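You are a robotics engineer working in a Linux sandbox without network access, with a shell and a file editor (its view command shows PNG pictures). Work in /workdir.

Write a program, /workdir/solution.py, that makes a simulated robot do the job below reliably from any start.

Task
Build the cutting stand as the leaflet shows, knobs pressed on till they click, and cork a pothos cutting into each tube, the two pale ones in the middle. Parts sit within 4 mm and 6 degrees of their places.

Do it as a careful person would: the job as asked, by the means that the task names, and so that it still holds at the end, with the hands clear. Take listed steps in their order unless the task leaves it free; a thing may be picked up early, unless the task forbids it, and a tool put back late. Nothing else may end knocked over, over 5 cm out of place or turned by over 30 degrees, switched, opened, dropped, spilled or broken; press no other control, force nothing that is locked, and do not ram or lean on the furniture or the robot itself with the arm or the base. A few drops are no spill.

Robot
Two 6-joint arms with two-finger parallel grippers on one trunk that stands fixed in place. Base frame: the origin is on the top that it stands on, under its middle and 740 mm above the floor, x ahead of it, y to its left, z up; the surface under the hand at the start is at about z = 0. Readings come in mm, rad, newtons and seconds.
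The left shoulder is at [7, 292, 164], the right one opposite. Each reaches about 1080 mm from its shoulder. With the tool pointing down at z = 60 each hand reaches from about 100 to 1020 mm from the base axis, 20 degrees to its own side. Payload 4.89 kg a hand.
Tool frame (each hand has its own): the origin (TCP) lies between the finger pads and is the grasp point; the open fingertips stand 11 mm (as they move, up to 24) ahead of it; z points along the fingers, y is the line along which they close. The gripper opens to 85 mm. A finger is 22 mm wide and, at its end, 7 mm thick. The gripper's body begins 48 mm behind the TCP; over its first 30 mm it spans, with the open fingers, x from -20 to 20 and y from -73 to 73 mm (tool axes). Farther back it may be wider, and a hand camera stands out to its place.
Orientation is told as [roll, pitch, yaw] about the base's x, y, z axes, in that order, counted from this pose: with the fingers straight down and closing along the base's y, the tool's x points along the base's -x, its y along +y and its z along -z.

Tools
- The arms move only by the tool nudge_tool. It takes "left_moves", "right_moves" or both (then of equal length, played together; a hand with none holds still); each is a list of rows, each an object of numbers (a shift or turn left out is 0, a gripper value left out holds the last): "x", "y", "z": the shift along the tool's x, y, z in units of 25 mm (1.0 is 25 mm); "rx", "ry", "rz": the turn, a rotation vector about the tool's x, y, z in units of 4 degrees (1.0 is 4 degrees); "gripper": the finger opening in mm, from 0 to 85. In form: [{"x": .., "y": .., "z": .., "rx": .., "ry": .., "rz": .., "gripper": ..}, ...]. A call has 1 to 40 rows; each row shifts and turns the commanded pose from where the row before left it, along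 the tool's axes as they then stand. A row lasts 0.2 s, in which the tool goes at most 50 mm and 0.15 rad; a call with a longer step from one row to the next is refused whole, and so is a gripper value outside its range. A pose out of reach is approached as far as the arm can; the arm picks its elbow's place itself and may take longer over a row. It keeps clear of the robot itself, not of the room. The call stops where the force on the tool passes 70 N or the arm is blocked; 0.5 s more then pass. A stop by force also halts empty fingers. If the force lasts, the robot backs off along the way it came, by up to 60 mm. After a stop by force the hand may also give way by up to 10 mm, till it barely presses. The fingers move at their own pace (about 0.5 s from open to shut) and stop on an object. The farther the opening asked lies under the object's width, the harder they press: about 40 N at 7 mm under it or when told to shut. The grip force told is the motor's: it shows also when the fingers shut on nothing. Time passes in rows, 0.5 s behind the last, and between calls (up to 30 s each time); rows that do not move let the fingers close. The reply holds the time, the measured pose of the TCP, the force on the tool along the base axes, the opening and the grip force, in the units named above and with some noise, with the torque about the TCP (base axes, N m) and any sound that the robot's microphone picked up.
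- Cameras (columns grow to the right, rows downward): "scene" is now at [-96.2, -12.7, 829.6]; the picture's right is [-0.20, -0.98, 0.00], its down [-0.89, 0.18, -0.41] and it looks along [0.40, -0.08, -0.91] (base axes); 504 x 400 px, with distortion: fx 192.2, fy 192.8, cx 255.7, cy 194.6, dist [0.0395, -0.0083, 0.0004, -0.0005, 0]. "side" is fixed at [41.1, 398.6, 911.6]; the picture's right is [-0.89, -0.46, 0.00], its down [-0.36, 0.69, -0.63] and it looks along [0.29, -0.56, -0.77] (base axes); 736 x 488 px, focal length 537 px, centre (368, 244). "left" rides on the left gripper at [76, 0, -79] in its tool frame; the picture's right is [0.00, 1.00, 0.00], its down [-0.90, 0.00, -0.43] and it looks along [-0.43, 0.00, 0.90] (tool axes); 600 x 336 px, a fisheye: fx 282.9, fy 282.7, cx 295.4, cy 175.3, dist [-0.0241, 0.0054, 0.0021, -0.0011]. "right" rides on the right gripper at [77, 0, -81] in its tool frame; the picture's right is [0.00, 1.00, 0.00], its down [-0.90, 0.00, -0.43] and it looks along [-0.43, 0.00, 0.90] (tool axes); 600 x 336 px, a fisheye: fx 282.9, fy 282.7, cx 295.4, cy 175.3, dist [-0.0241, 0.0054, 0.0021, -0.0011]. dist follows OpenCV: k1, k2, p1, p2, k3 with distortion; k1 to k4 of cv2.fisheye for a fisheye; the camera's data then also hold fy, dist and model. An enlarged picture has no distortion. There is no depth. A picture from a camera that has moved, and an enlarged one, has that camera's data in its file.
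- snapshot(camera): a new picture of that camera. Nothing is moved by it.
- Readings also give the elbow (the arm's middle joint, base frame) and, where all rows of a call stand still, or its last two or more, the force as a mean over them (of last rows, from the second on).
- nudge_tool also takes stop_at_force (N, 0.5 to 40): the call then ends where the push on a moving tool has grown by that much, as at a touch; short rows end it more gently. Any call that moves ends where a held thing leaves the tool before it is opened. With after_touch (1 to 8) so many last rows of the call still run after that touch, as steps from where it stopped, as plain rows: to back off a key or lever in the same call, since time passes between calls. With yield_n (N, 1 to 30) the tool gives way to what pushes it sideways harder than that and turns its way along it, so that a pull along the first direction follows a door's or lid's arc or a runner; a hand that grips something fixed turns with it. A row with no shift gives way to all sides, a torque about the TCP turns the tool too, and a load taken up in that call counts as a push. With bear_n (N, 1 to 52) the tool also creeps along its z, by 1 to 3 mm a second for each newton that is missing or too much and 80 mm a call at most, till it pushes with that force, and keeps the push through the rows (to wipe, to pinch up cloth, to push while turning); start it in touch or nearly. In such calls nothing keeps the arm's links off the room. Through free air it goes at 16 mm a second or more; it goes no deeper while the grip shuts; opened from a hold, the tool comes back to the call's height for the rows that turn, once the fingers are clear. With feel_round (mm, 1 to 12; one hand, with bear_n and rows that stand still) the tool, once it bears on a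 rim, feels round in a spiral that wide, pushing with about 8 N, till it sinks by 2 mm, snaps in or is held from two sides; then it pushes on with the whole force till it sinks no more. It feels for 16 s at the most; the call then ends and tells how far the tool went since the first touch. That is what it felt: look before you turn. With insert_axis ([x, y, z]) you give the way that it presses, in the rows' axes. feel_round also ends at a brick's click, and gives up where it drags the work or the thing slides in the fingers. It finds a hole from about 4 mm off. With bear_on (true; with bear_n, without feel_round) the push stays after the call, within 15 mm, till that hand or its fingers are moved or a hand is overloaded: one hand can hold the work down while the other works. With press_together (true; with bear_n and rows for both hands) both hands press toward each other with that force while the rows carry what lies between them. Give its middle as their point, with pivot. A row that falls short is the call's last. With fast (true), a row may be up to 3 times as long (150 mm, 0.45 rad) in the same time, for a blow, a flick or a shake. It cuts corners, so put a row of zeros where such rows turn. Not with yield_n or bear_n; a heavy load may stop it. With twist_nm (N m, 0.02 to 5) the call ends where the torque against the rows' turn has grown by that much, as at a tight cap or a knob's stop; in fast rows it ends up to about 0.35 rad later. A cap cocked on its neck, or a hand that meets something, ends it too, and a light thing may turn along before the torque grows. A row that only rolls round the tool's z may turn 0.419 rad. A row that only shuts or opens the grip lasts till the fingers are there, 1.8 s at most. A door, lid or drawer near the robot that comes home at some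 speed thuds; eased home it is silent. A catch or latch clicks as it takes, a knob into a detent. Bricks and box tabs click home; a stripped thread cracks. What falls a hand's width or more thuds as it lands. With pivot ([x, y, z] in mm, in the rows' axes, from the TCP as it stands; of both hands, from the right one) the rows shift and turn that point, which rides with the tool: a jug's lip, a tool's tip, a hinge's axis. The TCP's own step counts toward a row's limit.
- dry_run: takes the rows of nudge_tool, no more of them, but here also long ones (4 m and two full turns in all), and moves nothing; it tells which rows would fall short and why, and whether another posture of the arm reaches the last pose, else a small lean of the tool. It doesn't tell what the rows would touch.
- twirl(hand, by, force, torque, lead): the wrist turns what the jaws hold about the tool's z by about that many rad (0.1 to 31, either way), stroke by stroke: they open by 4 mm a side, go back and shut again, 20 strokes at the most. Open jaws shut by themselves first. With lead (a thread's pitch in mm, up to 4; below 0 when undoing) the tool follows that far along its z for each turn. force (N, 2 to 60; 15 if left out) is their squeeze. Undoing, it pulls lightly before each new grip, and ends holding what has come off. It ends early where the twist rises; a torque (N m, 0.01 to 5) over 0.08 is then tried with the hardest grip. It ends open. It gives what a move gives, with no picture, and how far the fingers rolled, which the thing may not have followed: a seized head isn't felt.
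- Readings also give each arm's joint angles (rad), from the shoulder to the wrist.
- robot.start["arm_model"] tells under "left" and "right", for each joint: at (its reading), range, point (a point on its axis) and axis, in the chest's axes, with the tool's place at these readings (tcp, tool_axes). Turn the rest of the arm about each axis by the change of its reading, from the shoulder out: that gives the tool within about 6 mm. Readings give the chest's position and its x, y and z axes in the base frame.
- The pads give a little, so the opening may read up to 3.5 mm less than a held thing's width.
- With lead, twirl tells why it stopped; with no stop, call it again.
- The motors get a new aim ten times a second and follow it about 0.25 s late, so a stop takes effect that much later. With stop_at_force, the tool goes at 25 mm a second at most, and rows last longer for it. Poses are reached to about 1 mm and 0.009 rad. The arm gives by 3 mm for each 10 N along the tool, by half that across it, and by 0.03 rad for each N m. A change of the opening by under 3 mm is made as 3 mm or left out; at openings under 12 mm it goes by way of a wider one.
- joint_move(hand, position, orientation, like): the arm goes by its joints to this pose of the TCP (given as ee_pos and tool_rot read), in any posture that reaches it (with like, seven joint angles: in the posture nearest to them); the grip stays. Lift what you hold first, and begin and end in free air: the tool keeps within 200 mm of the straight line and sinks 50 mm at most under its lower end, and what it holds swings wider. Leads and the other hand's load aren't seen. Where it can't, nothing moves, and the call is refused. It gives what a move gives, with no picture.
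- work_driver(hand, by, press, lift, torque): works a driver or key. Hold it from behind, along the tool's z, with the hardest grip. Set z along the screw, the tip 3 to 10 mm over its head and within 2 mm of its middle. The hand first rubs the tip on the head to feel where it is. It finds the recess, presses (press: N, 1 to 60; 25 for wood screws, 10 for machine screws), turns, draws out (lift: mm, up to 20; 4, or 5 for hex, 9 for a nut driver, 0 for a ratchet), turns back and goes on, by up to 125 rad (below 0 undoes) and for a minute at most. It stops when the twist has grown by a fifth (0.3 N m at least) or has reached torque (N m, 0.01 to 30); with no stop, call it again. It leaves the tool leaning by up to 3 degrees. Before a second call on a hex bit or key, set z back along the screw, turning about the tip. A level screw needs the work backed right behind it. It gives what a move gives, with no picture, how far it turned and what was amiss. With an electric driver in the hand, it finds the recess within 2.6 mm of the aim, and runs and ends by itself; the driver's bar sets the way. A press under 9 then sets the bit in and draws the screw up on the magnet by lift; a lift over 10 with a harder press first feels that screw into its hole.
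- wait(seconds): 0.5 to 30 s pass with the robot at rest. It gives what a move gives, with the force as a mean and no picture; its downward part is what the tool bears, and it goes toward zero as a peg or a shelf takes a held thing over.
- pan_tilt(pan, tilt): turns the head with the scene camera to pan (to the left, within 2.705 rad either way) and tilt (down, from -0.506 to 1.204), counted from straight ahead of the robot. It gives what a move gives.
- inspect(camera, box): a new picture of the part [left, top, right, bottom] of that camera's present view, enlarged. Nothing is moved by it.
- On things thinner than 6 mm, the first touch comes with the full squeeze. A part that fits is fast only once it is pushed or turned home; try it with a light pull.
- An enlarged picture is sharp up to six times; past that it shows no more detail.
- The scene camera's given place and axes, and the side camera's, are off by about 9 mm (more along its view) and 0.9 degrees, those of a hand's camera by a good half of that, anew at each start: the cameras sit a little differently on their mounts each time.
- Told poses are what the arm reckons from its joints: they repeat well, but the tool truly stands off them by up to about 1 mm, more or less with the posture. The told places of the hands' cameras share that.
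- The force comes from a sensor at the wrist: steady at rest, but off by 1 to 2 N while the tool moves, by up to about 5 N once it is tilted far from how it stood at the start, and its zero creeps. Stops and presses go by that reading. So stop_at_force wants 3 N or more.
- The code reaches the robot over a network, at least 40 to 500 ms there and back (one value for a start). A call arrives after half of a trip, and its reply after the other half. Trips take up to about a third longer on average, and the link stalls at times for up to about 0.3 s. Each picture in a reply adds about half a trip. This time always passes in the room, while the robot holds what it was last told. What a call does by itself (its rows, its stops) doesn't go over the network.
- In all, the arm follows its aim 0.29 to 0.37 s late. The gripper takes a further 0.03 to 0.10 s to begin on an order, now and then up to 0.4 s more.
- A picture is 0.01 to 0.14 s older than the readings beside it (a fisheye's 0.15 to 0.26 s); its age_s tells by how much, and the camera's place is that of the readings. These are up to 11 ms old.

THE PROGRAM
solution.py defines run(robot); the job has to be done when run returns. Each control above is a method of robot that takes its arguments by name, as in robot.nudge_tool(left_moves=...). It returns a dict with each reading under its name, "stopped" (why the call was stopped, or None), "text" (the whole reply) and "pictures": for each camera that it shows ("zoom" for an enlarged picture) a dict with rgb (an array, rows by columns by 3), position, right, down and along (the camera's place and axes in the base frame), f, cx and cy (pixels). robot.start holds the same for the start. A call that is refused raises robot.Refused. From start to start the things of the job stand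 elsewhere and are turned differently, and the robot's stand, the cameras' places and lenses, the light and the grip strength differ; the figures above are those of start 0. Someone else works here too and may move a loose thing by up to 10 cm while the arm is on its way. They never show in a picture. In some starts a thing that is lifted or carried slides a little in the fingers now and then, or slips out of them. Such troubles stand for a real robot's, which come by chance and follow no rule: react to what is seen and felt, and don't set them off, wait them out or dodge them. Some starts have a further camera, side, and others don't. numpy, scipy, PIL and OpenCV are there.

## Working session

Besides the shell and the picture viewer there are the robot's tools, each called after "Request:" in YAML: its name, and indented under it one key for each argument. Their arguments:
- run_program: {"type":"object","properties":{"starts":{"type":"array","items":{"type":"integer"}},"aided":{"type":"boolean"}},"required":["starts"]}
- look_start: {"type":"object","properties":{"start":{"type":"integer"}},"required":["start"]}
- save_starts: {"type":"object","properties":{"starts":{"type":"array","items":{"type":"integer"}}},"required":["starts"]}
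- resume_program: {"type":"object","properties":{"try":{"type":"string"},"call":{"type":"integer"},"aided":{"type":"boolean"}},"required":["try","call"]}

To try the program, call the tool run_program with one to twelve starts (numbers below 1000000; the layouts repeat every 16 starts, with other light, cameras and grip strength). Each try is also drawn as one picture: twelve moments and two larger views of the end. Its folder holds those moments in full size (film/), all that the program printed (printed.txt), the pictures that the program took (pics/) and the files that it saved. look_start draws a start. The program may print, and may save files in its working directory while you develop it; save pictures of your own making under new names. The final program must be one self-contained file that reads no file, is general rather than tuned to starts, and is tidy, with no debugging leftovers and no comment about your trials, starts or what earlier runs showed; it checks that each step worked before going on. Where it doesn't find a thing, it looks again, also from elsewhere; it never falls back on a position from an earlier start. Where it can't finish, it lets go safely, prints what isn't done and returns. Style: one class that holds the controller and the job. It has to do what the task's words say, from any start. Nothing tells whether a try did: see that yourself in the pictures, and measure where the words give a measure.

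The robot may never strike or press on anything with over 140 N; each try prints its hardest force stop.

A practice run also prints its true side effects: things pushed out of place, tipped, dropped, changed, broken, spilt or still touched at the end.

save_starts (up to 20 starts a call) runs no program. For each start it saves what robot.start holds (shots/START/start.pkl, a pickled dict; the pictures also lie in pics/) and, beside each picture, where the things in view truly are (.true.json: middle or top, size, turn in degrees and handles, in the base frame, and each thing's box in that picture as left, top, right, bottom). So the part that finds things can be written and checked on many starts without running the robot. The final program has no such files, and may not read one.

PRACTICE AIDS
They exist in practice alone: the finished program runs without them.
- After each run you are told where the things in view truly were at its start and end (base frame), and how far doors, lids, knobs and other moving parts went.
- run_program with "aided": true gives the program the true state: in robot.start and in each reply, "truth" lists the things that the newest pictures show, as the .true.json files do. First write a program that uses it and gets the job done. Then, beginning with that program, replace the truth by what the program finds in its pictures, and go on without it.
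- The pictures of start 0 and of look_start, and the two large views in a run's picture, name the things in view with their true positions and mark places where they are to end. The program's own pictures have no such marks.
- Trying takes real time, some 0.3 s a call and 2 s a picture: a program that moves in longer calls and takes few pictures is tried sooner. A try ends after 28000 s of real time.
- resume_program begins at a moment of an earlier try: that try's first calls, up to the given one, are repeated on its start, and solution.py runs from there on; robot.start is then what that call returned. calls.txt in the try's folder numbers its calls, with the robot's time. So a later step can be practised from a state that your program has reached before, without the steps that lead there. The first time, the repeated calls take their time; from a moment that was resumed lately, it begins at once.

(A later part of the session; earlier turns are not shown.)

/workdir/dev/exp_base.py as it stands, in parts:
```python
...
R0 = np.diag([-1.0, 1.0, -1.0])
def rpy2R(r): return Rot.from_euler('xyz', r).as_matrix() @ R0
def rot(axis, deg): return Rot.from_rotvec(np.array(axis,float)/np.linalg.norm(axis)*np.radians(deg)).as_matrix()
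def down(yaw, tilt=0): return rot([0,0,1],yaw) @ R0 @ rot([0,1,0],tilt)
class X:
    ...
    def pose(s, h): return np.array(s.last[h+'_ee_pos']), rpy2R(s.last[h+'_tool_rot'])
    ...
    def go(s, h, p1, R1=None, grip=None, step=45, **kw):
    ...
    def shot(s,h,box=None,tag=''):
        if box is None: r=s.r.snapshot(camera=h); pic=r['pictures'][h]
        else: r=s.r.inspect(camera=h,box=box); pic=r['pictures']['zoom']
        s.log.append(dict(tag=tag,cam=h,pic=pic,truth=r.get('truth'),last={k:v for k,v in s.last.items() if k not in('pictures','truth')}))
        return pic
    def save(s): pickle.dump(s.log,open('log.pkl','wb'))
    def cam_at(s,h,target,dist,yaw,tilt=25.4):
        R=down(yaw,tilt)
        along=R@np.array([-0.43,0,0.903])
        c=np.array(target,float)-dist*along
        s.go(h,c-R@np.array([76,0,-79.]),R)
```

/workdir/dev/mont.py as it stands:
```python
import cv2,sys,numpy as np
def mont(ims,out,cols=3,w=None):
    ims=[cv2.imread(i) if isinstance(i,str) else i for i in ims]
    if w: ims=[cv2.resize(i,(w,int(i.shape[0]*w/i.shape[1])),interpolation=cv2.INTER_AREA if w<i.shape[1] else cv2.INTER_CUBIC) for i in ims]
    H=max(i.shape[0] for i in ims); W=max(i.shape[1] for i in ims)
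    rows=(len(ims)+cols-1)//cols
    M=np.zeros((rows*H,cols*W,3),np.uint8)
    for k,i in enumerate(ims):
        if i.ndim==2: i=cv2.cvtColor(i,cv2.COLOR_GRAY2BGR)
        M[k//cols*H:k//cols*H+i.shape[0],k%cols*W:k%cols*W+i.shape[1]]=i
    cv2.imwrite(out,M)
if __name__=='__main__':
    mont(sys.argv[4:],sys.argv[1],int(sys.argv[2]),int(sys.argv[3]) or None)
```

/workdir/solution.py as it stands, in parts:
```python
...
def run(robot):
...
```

View /workdir/v/a.png

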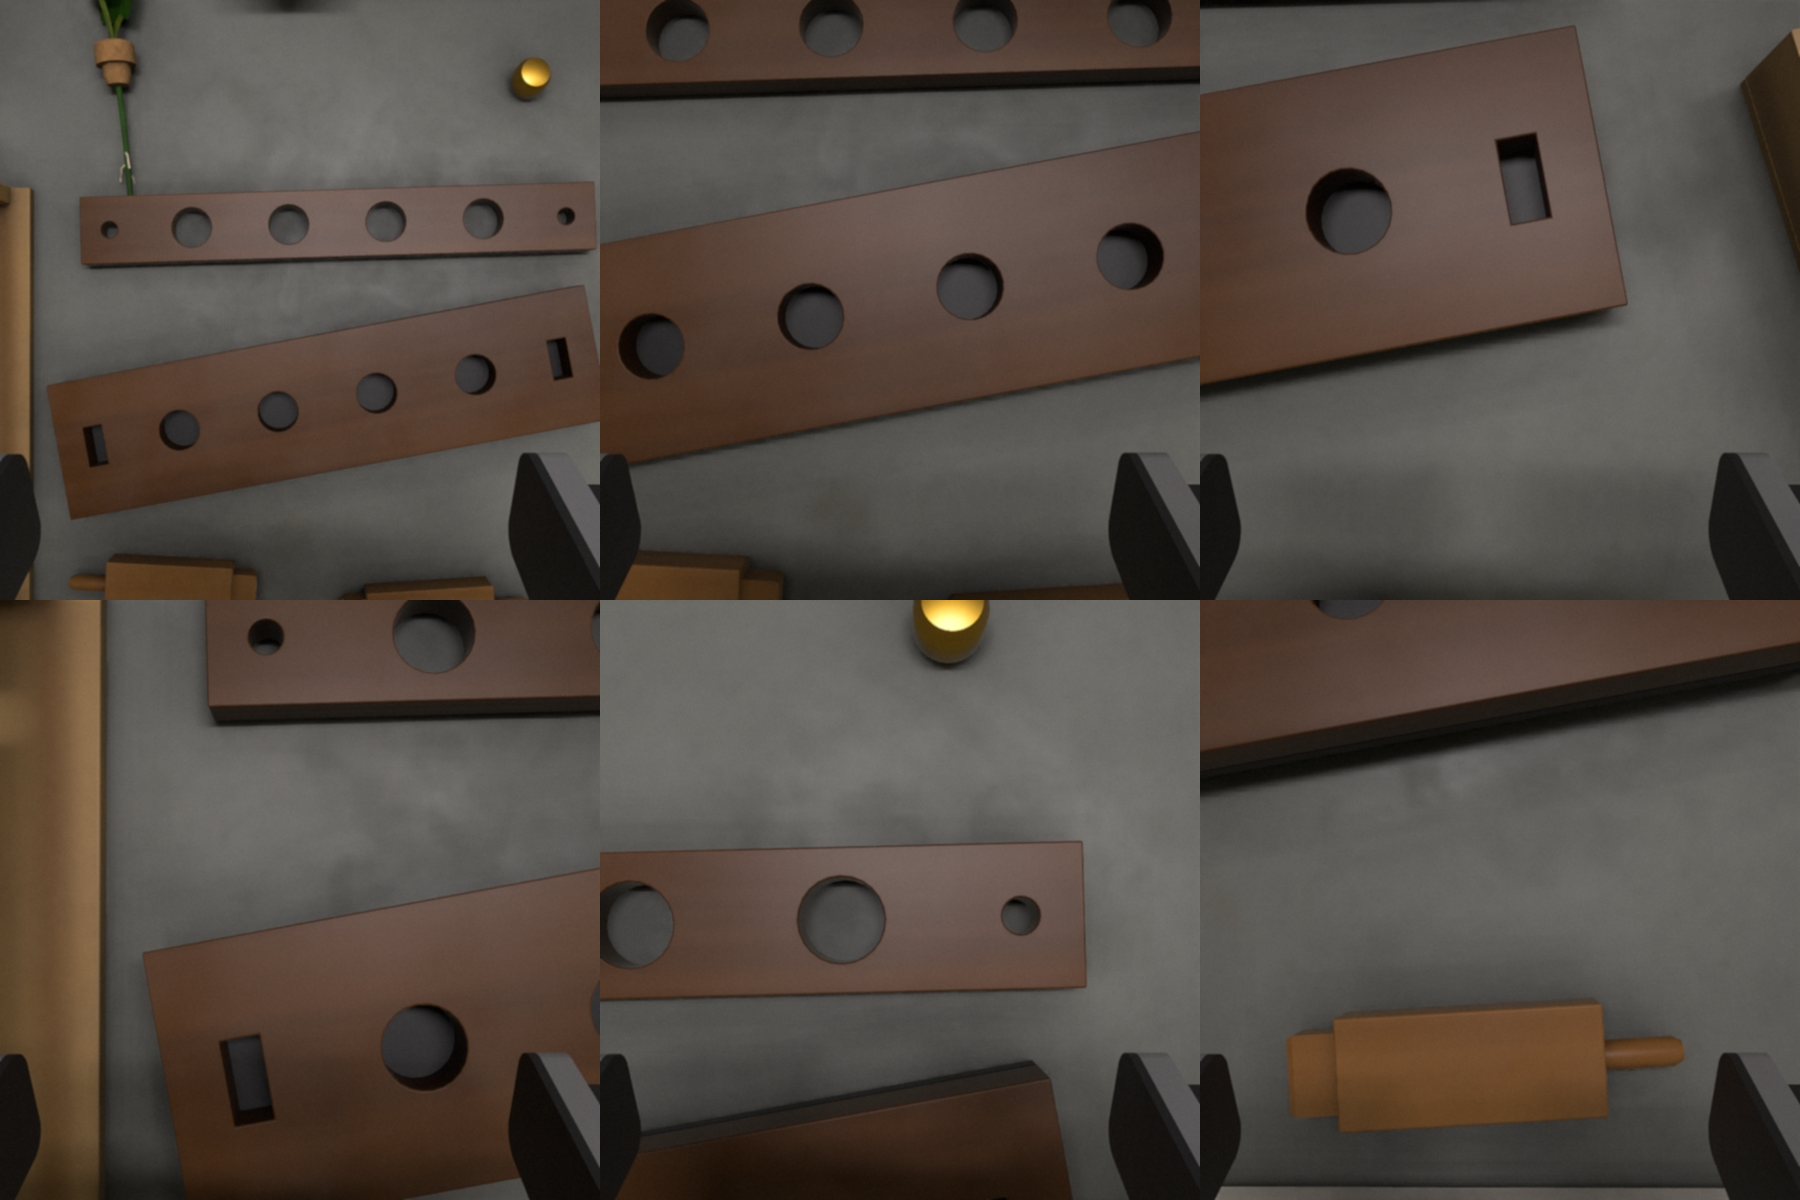

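View /workdir/v/b.png

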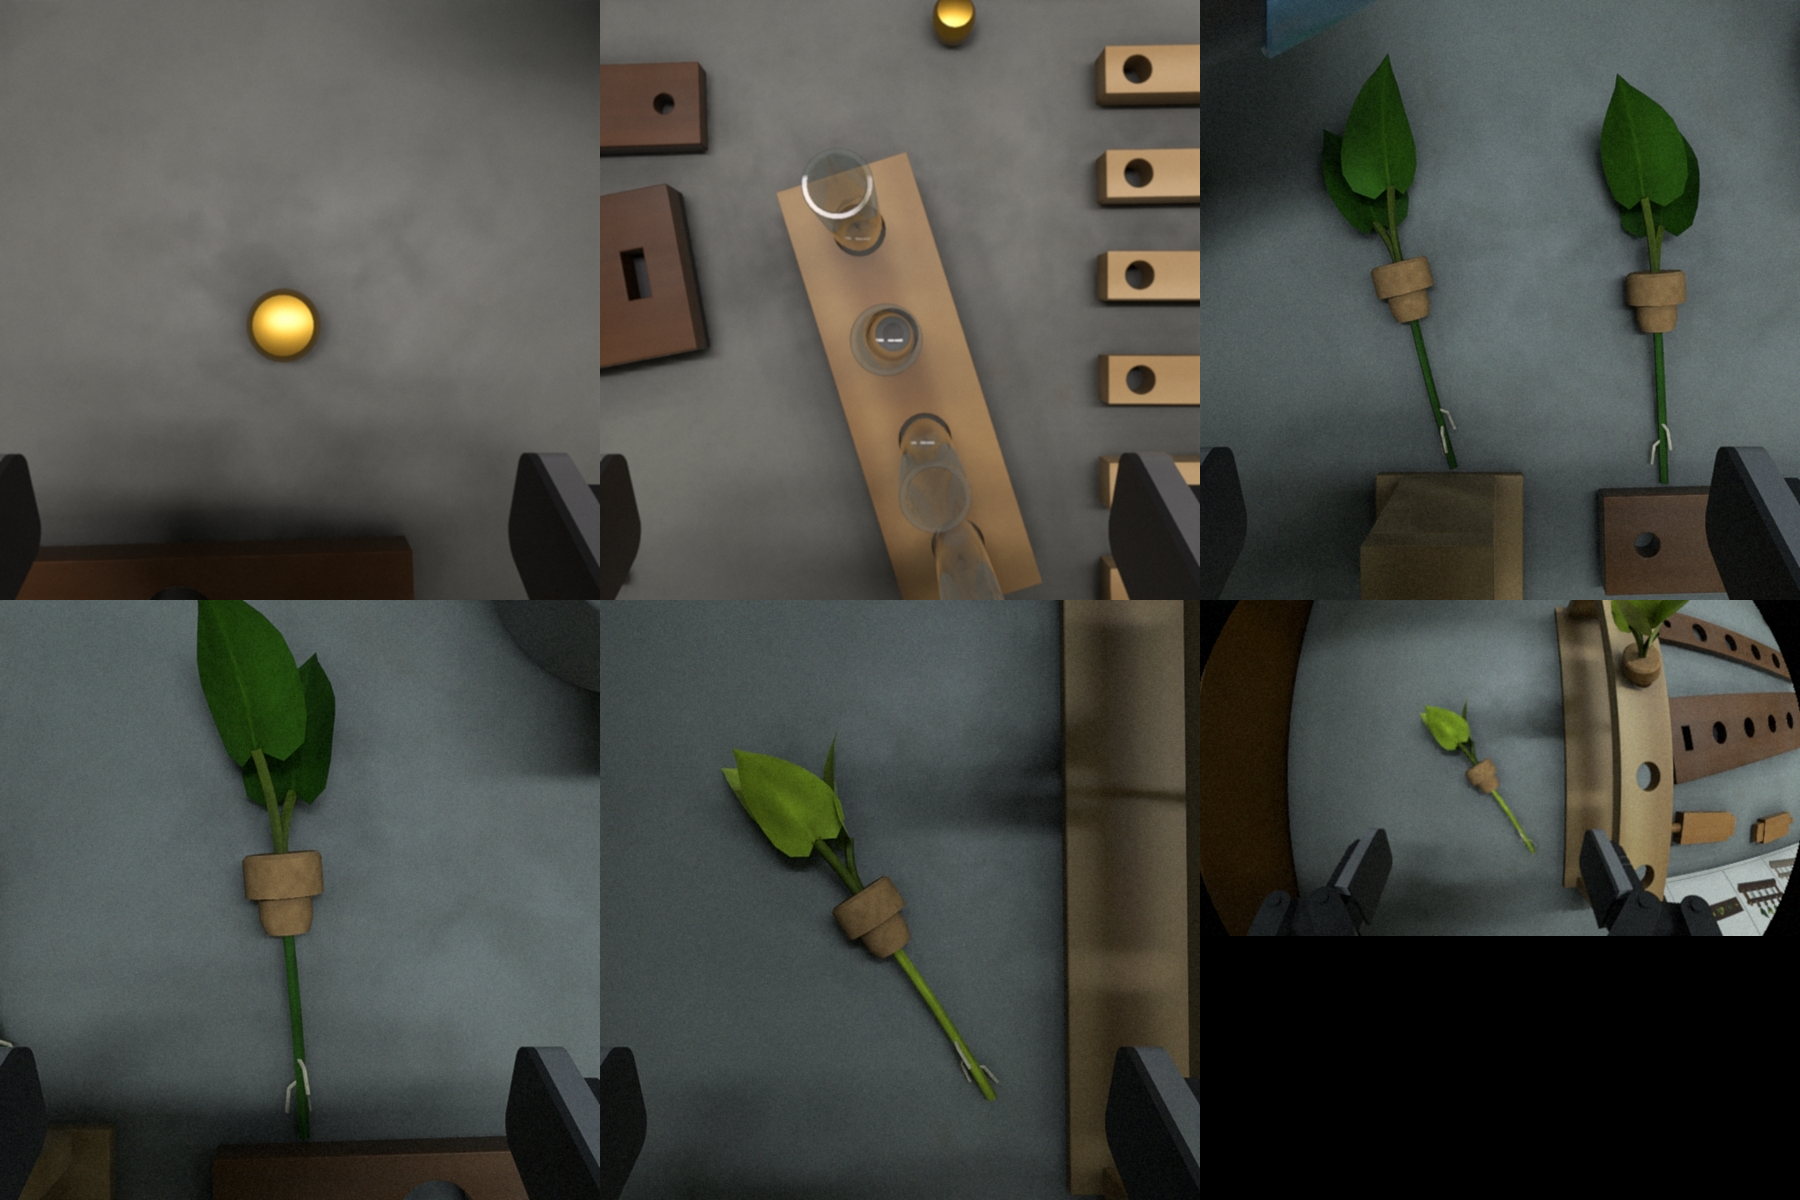

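```bash
cd /workdir
cat > dev/meas.py <<'EOF'
import pickle,numpy as np,cv2
def bp(p,u,v,z):
    d=p['along']+p['right']*(u-p['cx'])/p['f']+p['down']*(v-p['cy'])/p['f']
    return p['position']+d*(z-p['position'][2])/d[2]
def ortho(p,c,yaw,z,w,h,s=8):
    a=np.radians(yaw); ex=np.array([np.cos(a),np.sin(a),0]); ey=np.array([np.sin(a),-np.cos(a),0])
    U,V=np.meshgrid((np.arange(w*s)-w*s/2)/s,(np.arange(h*s)-h*s/2)/s)
    P=np.array([c[0],c[1],z])+U[...,None]*ex+V[...,None]*ey-p['position']
    zz=P@p['along']
    im=cv2.remap(p['rgb'],(P@p['right']/zz*p['f']+p['cx']).astype('f4'),(P@p['down']/zz*p['f']+p['cy']).astype('f4'),cv2.INTER_CUBIC)[...,::-1].copy()
    im=np.clip(im*1.6,0,255).astype('u1')
    for k in range(0,w,5): cv2.line(im,(k*s,0),(k*s,8 if k%10 else 16),(0,255,255),1)
    for k in range(0,h,5): cv2.line(im,(0,k*s),(8 if k%10 else 16,k*s),(0,255,255),1)
    return im
EOF
python3 - <<'EOF'
import sys; sys.path.insert(0,'dev')
from meas import *
L=pickle.load(open('runs/005_start3/log.pkl','rb'))
for l in L: p=l['pic']; print(l['cam'],np.round(p['position'],1),p['along'],p['f'],p['cx'],p['cy'])
def blobs(k,z):
    p=L[k]['pic']; im=p['rgb'].astype(float)
    red=(im[...,0]-im[...,2])/(im.sum(2)+30)
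    m=((red>0.03)&(im.sum(2)>120)).astype('u1')
    cs,h=cv2.findContours(m,cv2.RETR_CCOMP,cv2.CHAIN_APPROX_NONE)
    for c,hh in zip(cs,h[0]):
        if len(c)<40: continue
        P=np.array([bp(p,u,v,z)[:2] for u,v in c[:,0]],'f4')
        r=cv2.minAreaRect(P); print(k,'hole' if hh[3]>=0 else 'out',np.round(r[0],1),np.round(r[1],1),round(r[2],1))
blobs(0,28);blobs(0,15);blobs(1,28);blobs(2,28);blobs(4,15)
EOF
```

```text
left [299.1   0.6 453.1] [ 0.0025 -0.0039 -1.    ] 644.3 301.0 315.6
left [359.8  21.2 290.9] [ 0.0026 -0.0043 -1.    ] 644.3 301.0 315.6
left [369.2 160.7 231.3] [ 1.e-04  1.e-04 -1.e+00] 644.3 301.0 315.6
left [ 331.3 -120.3  229.7] [-2.e-04  1.e-04 -1.e+00] 644.3 301.0 315.6
left [230.  140.5 217. ] [ 1.9e-03  2.0e-04 -1.0e+00] 644.3 301.0 315.6
left [450.5  94.4 221.9] [ 2.e-03  3.e-04 -1.e+00] 644.3 301.0 315.6
left [131.  162.  224.6] [ 1.9e-03 -4.0e-04 -1.0e+00] 644.3 301.0 315.6
left [350.5 309.8 372.3] [ 0.0014 -0.     -1.    ] 644.3 301.0 315.6
right [ 129.8 -199.7  313. ] [-0.0017 -0.0015 -1.    ] 644.3 301.0 315.6
right [ 130.2 -123.2  233.5] [ 0.0011  0.005  -1.    ] 644.3 301.0 315.6
right [ 420.1 -340.2  271.9] [-0.0015  0.0016 -1.    ] 644.3 301.0 315.6
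right [ 419.9 -340.1  271.9] [-0.0013  0.0015 -1.    ] 282.9 295.4 175.3
0 out [485.6 141.3] [ 2.6 15.2] 0.2
0 out [474.6  50.3] [ 1.8 17.9] 4.3
0 out [473.2  83.6] [ 1.2 13.1] 4.9
0 out [478.8  84.9] [16.5 84.4] 0.2
0 out [ 478.6 -185.1] [18.6  9.9] 0.0
0 out [ 475.6 -177.1] [24.5  2. ] 0.0
0 out [458.  -86.1] [34.4  1.5] 87.8
0 out [471.4 -93.8] [ 32.4 127.7] 0.2
0 out [458.9  20.7] [8.8 8.3] 78.8
0 out [452.1 -96.3] [7.3 5.7] 33.8
0 out [447.6 -34.3] [6.2 6.4] 77.5
0 out [ 448.6 -111.6] [9.3 7.3] 0.0
0 out [ 449.4 -131.8] [13.8 12. ] 61.1
0 out [440.3 -62. ] [6.9 8. ] 81.9
0 out [ 446.  -121.3] [17.8  7.2] 14.1
0 out [ 437.2 -106.6] [ 2.8 12. ] 5.3
0 out [453.2 -53. ] [93.8 32. ] 67.1
0 hole [447.9 -79.5] [4.7 6.6] 45.1
0 out [449.2 -11.1] [31.6 39.8] 36.2
0 out [ 405.8 -177.5] [21.2  1.3] 0.0
0 out [358.4  15.6] [ 95.4 365.1] 10.7
0 hole [ 386.2 -137.2] [28.6 14.5] 11.0
0 hole [376. -82.] [27.6 26.2] 45.1
0 hole [363.8 -16.5] [26.6 26.6] 45.1
0 hole [351.2  49.1] [26.1 27.1] 45.1
0 hole [338.7 114.5] [26.6 26.1] 45.1
0 hole [328.1 169.3] [28.  13.7] 11.4
0 out [ 307.3 -188.4] [190.3  23.2] 0.0
0 out [204.4  21.8] [117.6 342. ] 1.6
0 hole [ 243.1 -128.2] [10.7 11.7] 45.0
0 hole [233.9 173.5] [11.6 10.2] 45.1
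0 hole [241.1 -73.4] [25.7 24.7] 45.1
0 hole [239.4  -9.4] [25.7 24.4] 0.1
0 hole [237.7  54.6] [24.7 25.6] 45.1
0 hole [235.4 119.1] [25.7 25.7] 0.1
0 out [142.6 150.1] [26.4 29.2] 68.8
0 out [ 120.7 -125.7] [59.4 28.8] 9.5
0 out [491.3 145.6] [ 2.7 15.6] 0.2
0 out [480.   51.8] [ 1.9 18.4] 4.3
0 out [478.5  86.2] [ 1.2 13.5] 4.9
0 out [484.3  87.5] [17. 87.] 0.2
0 out [ 484.1 -190.8] [19.1 10.2] 0.0
0 out [ 481.  -182.6] [25.3  2. ] 0.0
0 out [462.8 -88.7] [35.5  1.5] 87.8
0 out [476.7 -96.7] [ 33.4 131.6] 0.2
0 out [463.8  21.3] [9.1 8.6] 78.8
0 out [456.7 -99.2] [7.6 5.9] 33.8
0 out [452.1 -35.4] [6.4 6.6] 77.5
0 out [ 453.2 -115. ] [9.6 7.5] 0.0
0 out [ 454.  -135.9] [14.2 12.3] 61.1
0 out [444.7 -63.9] [7.1 8.3] 81.9
0 out [ 450.5 -125. ] [18.3  7.4] 14.1
0 out [ 441.5 -109.8] [ 2.9 12.4] 5.3
0 out [457.9 -54.6] [96.6 32.9] 67.1
0 hole [452.4 -82. ] [4.8 6.8] 45.1
0 out [453.8 -11.4] [32.5 41. ] 36.2
0 out [ 409.1 -182.9] [21.8  1.4] 0.0
0 out [360.2  16.1] [ 98.3 376.3] 10.7
0 hole [ 388.9 -141.5] [29.5 15. ] 11.0
0 hole [378.4 -84.6] [28.4 27. ] 45.1
0 hole [365.8 -17. ] [27.4 27.4] 45.1
0 hole [352.8  50.6] [26.9 27.9] 45.1
0 hole [339.9 118. ] [27.4 26.9] 45.1
0 hole [329.  174.4] [28.9 14.1] 11.4
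0 out [ 307.6 -194.2] [196.2  23.9] 0.0
0 out [201.5  22.4] [121.2 352.4] 1.6
0 hole [ 241.4 -132.2] [11.1 12. ] 45.0
0 hole [231.9 178.8] [12.  10.5] 45.1
0 hole [239.3 -75.7] [26.5 25.5] 45.1
0 hole [237.6  -9.7] [26.5 25.2] 0.1
0 hole [235.9  56.2] [25.5 26.4] 45.1
0 hole [233.4 122.7] [26.5 26.5] 0.1
0 out [137.8 154.7] [27.2 30.1] 68.8
0 out [ 115.3 -129.5] [61.2 29.7] 9.5
1 out [469.7  96.1] [ 1.  27.8] 3.4
1 out [472.7 -37.5] [ 7.4 10.6] 0.2
1 out [469.4 -71.7] [14.3 50.4] 0.2
1 out [461.   24.3] [8.8 7.3] 77.1
1 out [457.4 -27.8] [117.9  14.6] 81.7
1 hole [464.1  10. ] [4.9 3.9] 21.9
1 out [437.8  -4.6] [25.6 19.9] 78.6
1 out [354.6  19.8] [ 92.9 264.6] 10.6
1 hole [373.  -82.3] [27.5 27.5] 45.1
1 hole [360.5 -17.3] [26.6 27.2] 45.0
1 hole [348.2  48.4] [26.5 26.5] 0.1
1 hole [335.9 113.7] [27.  27.1] 68.3
1 out [248.9  19.1] [244.2  34.3] 90.0
2 out [457.  211.1] [3.7 2.6] 33.9
2 out [455.3  99.7] [3.8 3.1] 45.2
2 out [452.2 207.8] [8.  2.9] 86.8
2 out [454.  159.6] [86.8 10.1] 89.2
2 hole [453.  158.2] [3.  7.7] 19.5
2 out [353.2 253.4] [6.9 1. ] 19.8
2 out [311.3 245.1] [67.5 18.9] 0.2
2 hole [283.9 252.6] [6.4 1.6] 22.0
2 out [333.8 125.5] [ 91.4 137.6] 10.2
2 hole [335.9 112.2] [26.8 26.8] 0.2
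2 hole [325.8 167.6] [27.6 13.5] 10.7
4 out [289.5 153. ] [95.8 38.9] 77.2
4 out [231.9 122.1] [ 47.4 153.1] 1.7
4 hole [229.7 178.3] [11.3 11.6] 0.4
4 hole [231.9 122.5] [25.3 25.3] 39.0
4 out [141.1 155.5] [19.4 24.7] 0.3
```

```bash
cd /workdir; cat dev/exp_base.py > solution.py; cat >> solution.py <<'EOF'
def run(robot):
    x=X(robot); t0=time.time()
    B=[180,55,410,285]
    def still(h): x.last=robot.nudge_tool(**{h+'_moves':[{'x':0}]})
    x.go('right',[450,-450,400],down(0))
    sc=robot.start['pictures']['scene']
    P=np.array([330,0,380.])
    for roll,g in [(0,85),(0,45),(0,25),(0,0),(90,85)]:
        R=rot([0,1,0],45)@R0@rot([0,0,1],roll)
        x.go('left',P,R,grip=g); still('left')
        d=P-R[:,2]*70-sc['position']; u=sc['cx']+sc['f']*(d@sc['right'])/(d@sc['along']); v=sc['cy']+sc['f']*(d@sc['down'])/(d@sc['along'])
        x.shot('scene',[u-55,v-44,u+55,v+44],tag='grip')
    x.go('left',[350,100,300],down(0))
    tgt=np.array([350,100,280.])
    x.go('left',tgt,down(0))
    for k in range(3): x.go('left',tgt,down(0))
    for k in range(6):
        x.last=robot.nudge_tool(left_moves=[{'y':0.02}]); print(x.last['left_ee_pos'],x.last['left_tool_rot'])
    for k in range(3):
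        x.last=robot.nudge_tool(left_moves=[{'y':0.0}]); print(x.last['left_ee_pos'],x.last['left_tool_rot'])
    for k in range(4):
        x.last=robot.nudge_tool(left_moves=[{'x':0.04}]); print(x.last['left_ee_pos'],x.last['left_tool_rot'])
    for yaw,tilt,d in [(0,25,420),(90,25,420),(170,25,420),(-80,25,420),(0,0,300),(90,0,300),(170,0,300),(-80,0,300),(0,50,330),(90,50,330)]:
        x.cam_at('left',(300,20,20),d,yaw,tilt); still('left'); x.shot('left',B,tag='cal')
    x.save(); print(time.time()-t0)
EOF
```

```text
(no output)
```

Request:
run_program:
  starts: [19]

```text
start 19: the program ran to its end; ended at 72 s after 64 calls; force stops 0; side effects: none; picture: runs/006_start19/film.png
truly, at the start (base frame, mm): stand plinth middle [351.0, 20.0, 14.0], turned -80.0 degrees; wooden upright middle [495.0, 94.0, 9.0], turned 93.0 degrees; wooden upright middle [479.0, -93.0, 9.0], turned -93.0 degrees; tube rail middle [231.0, 27.0, 8.0], turned -89.0 degrees; glass tube middle [302.0, 292.0, 79.0], turned 107.0 degrees; glass tube middle [356.0, 309.0, 79.0], turned 107.0 degrees; glass tube middle [409.0, 325.0, 79.0], turned 107.0 degrees; glass tube middle [463.0, 342.0, 79.0], turned 107.0 degrees; dark pothos cutting middle [113.0, -241.0, 14.0], turned -83.0 degrees; pale pothos cutting middle [313.0, -220.0, 101.0], turned -176.0 degrees; pale pothos cutting middle [418.0, -340.0, 12.0], turned 124.0 degrees; dark pothos cutting middle [118.0, -124.0, 14.0], turned 104.0 degrees; brass knob middle [179.0, 344.0, 12.0], turned -160.0 degrees; brass knob middle [131.0, 160.0, 12.0], turned 31.0 degrees; tube holder middle [382.0, 317.0, 21.0], turned -73.0 degrees; spacer batten middle [439.0, 530.0, 10.0], turned -180.0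 degrees
truly, at the end (base frame, mm): stand plinth middle [351.0, 20.0, 14.0], turned -80.0 degrees; wooden upright middle [495.0, 94.0, 9.0], turned 93.0 degrees; wooden upright middle [479.0, -93.0, 9.0], turned -93.0 degrees; tube rail middle [231.0, 27.0, 8.0], turned -89.0 degrees; glass tube middle [302.0, 292.0, 79.0], turned 107.0 degrees; glass tube middle [356.0, 309.0, 79.0], turned 107.0 degrees; glass tube middle [409.0, 325.0, 79.0], turned 107.0 degrees; glass tube middle [463.0, 342.0, 79.0], turned 107.0 degrees; dark pothos cutting middle [113.0, -241.0, 14.0], turned -83.0 degrees; pale pothos cutting middle [313.0, -220.0, 101.0], turned -176.0 degrees; pale pothos cutting middle [418.0, -340.0, 12.0], turned 124.0 degrees; dark pothos cutting middle [118.0, -124.0, 14.0], turned 104.0 degrees; brass knob middle [179.0, 344.0, 12.0], turned -160.0 degrees; brass knob middle [131.0, 160.0, 12.0], turned 31.0 degrees; tube holder middle [382.0, 317.0, 21.0], turned -73.0 degrees; cutting stand leaflet middle [634.0, 60.0, 133.0], turned -90.0 degrees
 t 9.9
go left [330.   0. 380.] err [-0.8 -0.4 -0.3] [ 0.     -0.0034  0.002 ] F [0.3, 2.0, 0.8] w 0.0 None t 12.4
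go left [330.   0. 380.] err [-0.1 -0.5  0.7] [-0.002   0.0036 -0.0032] F [-0.1, 1.5, 1.3] w 85.1 None t 16.5
go left [350. 100. 300.] err [0.  0.  0.7] [-0.     0.002  0.005] F [0.1, -0.2, 0.0] w 85.1 None t 20.9
go left [350. 100. 280.] err [ 0.1 -0.1 -0.5] [ 0.002  0.002 -0.005] F [-0.1, -0.2, 0.2] w 85.1 None t 21.8
go left [350. 100. 280.] err [ 0.1  0.  -0.5] [ 0.002 -0.007  0.003] F [-0.1, -0.4, 0.0] w 85.1 None t 22.7
go left [350. 100. 280.] err [ 0.  -0.2  0.7] [-0.002  0.004  0.   ] F [-0.3, -0.2, 0.1] w 85.1 None t 23.6
go left [350. 100. 280.] err [ 0.   0.6 -0.4] [-0.002  0.004  0.   ] F [-0.3, 0.0, 0.2] w 85.1 None t 24.5
[350.0, 100.6, 279.7] [-0.002, 0.004, 0.0]
[350.0, 101.7, 279.5] [-0.002, 0.004, 0.0]
[350.0, 101.7, 279.5] [-0.002, 0.004, 0.0]
[349.7, 102.8, 279.5] [-0.002, 0.004, 0.0]
[349.7, 102.8, 279.5] [-0.002, 0.004, 0.0]
[349.8, 103.8, 279.5] [-0.002, 0.004, 0.0]
[349.7, 103.7, 279.4] [-0.002, 0.004, 0.0]
[349.7, 103.7, 279.4] [-0.002, 0.004, 0.0]
[349.7, 103.7, 279.4] [-0.002, 0.004, 0.0]
[348.7, 103.6, 279.7] [-0.002, 0.004, 0.0]
[347.7, 103.7, 279.4] [-0.002, 0.004, 0.0]
[346.7, 103.6, 279.5] [-0.002, 0.004, 0.0]
[346.7, 103.6, 279.5] [-0.002, 0.004, 0.0]
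go left [332.1  20.  336.3] err [-1.1  0.1  0.5] [-0.0018 -0.0083 -0.0002] F [-0.4, 1.4, 0.3] w 85.1 None t 37.7
go left [300.   52.1 336.3] err [-0.2 -0.1 -0.1] [ 0.0033  0.0018 -0.0026] F [0.7, -1.2, -0.7] w 85.1 None t 41.8
go left [268.4  25.6 336.3] err [14.6 12.3 -0.1] [ 0.0025  0.0048 -0.6301] F [0.7, -1.7, -1.1] w 85.1 None t 45.0
go left [305.6 -11.6 336.3] err [-21.7  50.4   0.1] [-2.2000e-03  6.9000e-03 -2.5425e+00] F [0.4, -1.6, -0.9] w 85.1 None t 46.9
go left [247.   20.  211.9] err [ 0.4 -0.5  0.1] [-0.    -0.002 -0.002] F [0.2, -0.1, 0.2] w 85.1 None t 52.1
go left [300.  -33.  211.9] err [ 0.  -0.6  0.2] [-0.      0.004   0.0002] F [-0.2, 0.1, -0.3] w 85.1 None t 56.2
go left [352.2  10.8 211.9] err [-22.6 -18.2   0.1] [-8.200e-03 -2.000e-04 -6.421e-01] F [-0.5, -0.3, -0.1] w 85.1 None t 59.3
go left [290.8  72.2 211.9] err [ 38.5 -78.8   0. ] [-0.006  -0.009  -2.5639] F [-0.4, -0.3, -0.3] w 85.1 None t 61.3
go left [425.4  20.  211.2] err [ 0.7 -0.3  0.1] [-0.0013  0.0003  0.0065] F [-0.4, 1.4, 1.5] w 85.1 None t 66.6
go left [300.  145.4 211.2] err [0.8 1.3 0.4] [-0.0013  0.0026 -0.0009] F [1.8, -2.3, -0.6] w 85.1 None t 70.7
53.27778911590576
```

```bash
cd /workdir
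python3 - <<'EOF'
import sys; sys.path.insert(0,'dev')
from exp_base import *
from mont import mont
L=pickle.load(open('runs/006_start19/log.pkl','rb'))
out=[]
for k in [0,1,2,4]:
    l=L[k]; p=l['pic']; t=np.array(l['last']['left_ee_pos']); R=rpy2R(l['last']['left_tool_rot'])
    ax=R[:,1] if k<4 else R[:,0]
    s=2.2
    U,V=np.meshgrid(np.arange(-120,120,1/s),np.arange(-190,40,1/s))
    P=t+U[...,None]*ax+V[...,None]*R[:,2]-p['position']; zz=P@p['along']
    im=cv2.remap(p['rgb'],(P@p['right']/zz*p['f']+p['cx']).astype('f4'),(P@p['down']/zz*p['f']+p['cy']).astype('f4'),cv2.INTER_CUBIC)[...,::-1]
    im=(255*(im/255.)**0.55).astype('u1').copy()
    for g in range(-120,121,20):
        cv2.line(im,(int((g+120)*s),0),(int((g+120)*s),600),(0,255,255) if g else (0,0,255),1); cv2.putText(im,str(g),(int((g+120)*s)+2,12),0,0.35,(0,255,0))
    for g in range(-180,41,20):
        cv2.line(im,(0,int((g+190)*s)),(600,int((g+190)*s)),(0,255,255) if g else (0,0,255),1); cv2.putText(im,str(g),(2,int((g+190)*s)-2),0,0.35,(0,255,0))
    out.append(im)
mont(out,'v/a.png',2)
EOF
```

```text
(no output)
```

View /workdir/v/a.png

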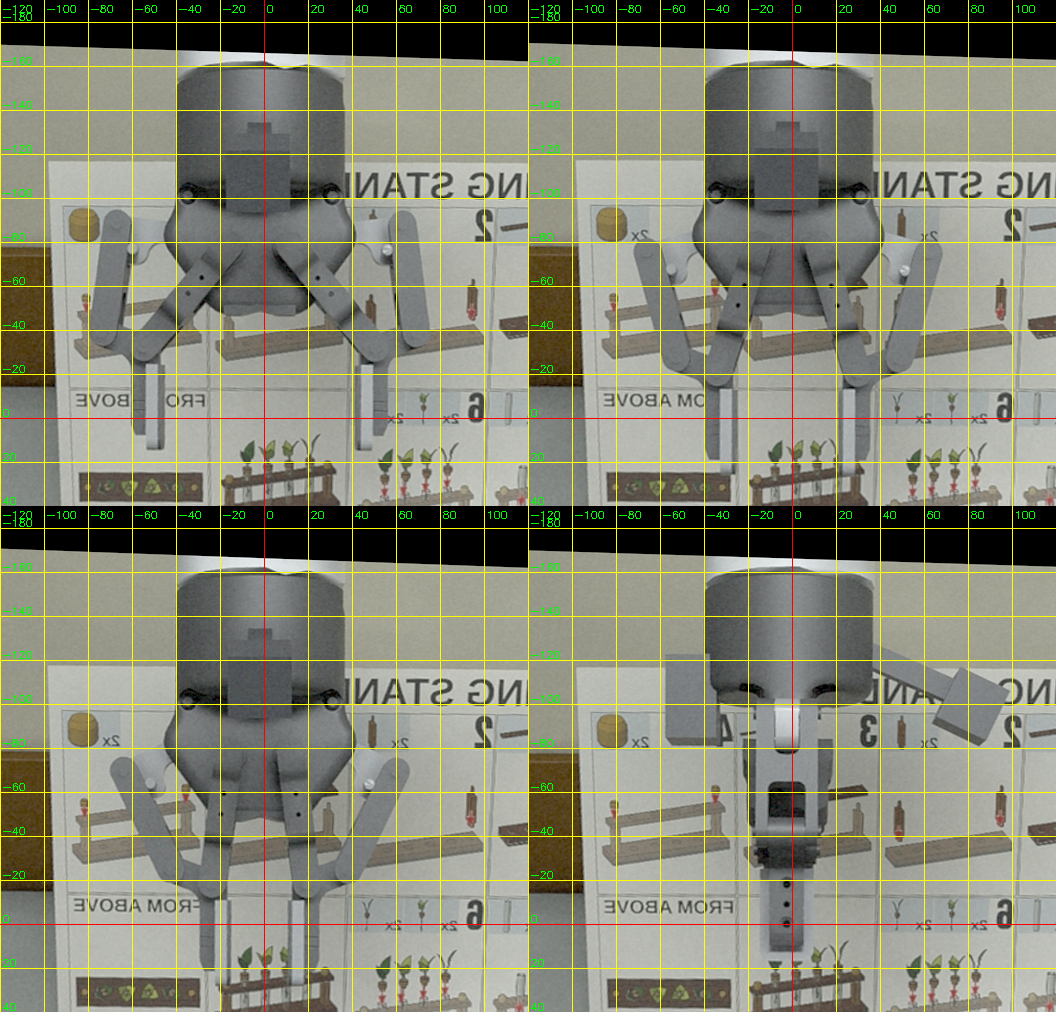

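```bash
cd /workdir
python3 - <<'EOF'
import sys; sys.path.insert(0,'dev')
from exp_base import *
from mont import mont
def plane(s,o,a,b,ra,rb,sc,g,cam='side'):
    p=pickle.load(open(f'shots/{s}/start.pkl','rb'))['pictures'][cam]
    U,V=np.meshgrid(np.arange(*ra,1/sc),np.arange(rb[1],rb[0],-1/sc))
    P=np.array(o)+U[...,None]*np.array(a)+V[...,None]*np.array(b)-p['position']; zz=P@p['along']
    im=cv2.remap(p['rgb'],(P@p['right']/zz*p['f']+p['cx']).astype('f4'),(P@p['down']/zz*p['f']+p['cy']).astype('f4'),cv2.INTER_CUBIC)[...,::-1]
    im=(255*(im/255.)**0.65).astype('u1').copy()
    for x in range(ra[0],ra[1],g):
        X=int((x-ra[0])*sc); cv2.line(im,(X,0),(X,2000),(0,255,255)); cv2.putText(im,str(x),(X+2,12),0,0.35,(0,255,0))
    for y in range(rb[0],rb[1],g):
        Y=int((rb[1]-y)*sc); cv2.line(im,(0,Y),(2000,Y),(0,255,255)); cv2.putText(im,str(y),(2,Y-2),0,0.35,(0,255,0))
    return im
a=plane(4,(0,0,0),(1,0,0),(0,0,1),(-300,200),(-100,950),0.6,100)
b=plane(5,(0,0,0),(1,0,0),(0,0,1),(-200,150),(-50,350),1.5,50)
c=plane(4,(0,0,0),(1,0,0),(0,1,0),(-200,900),(-900,400),0.48,100)
d=plane(1,(0,0,0),(1,0,0),(0,1,0),(-200,900),(-900,400),0.48,100)
H=max(i.shape[0] for i in (a,b,c,d))
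cv2.imwrite('v/a.png',np.hstack([np.pad(i,((0,H-i.shape[0]),(0,0),(0,0))) for i in (a,b,c,d)]))
EOF
```

```text
(no output)
```

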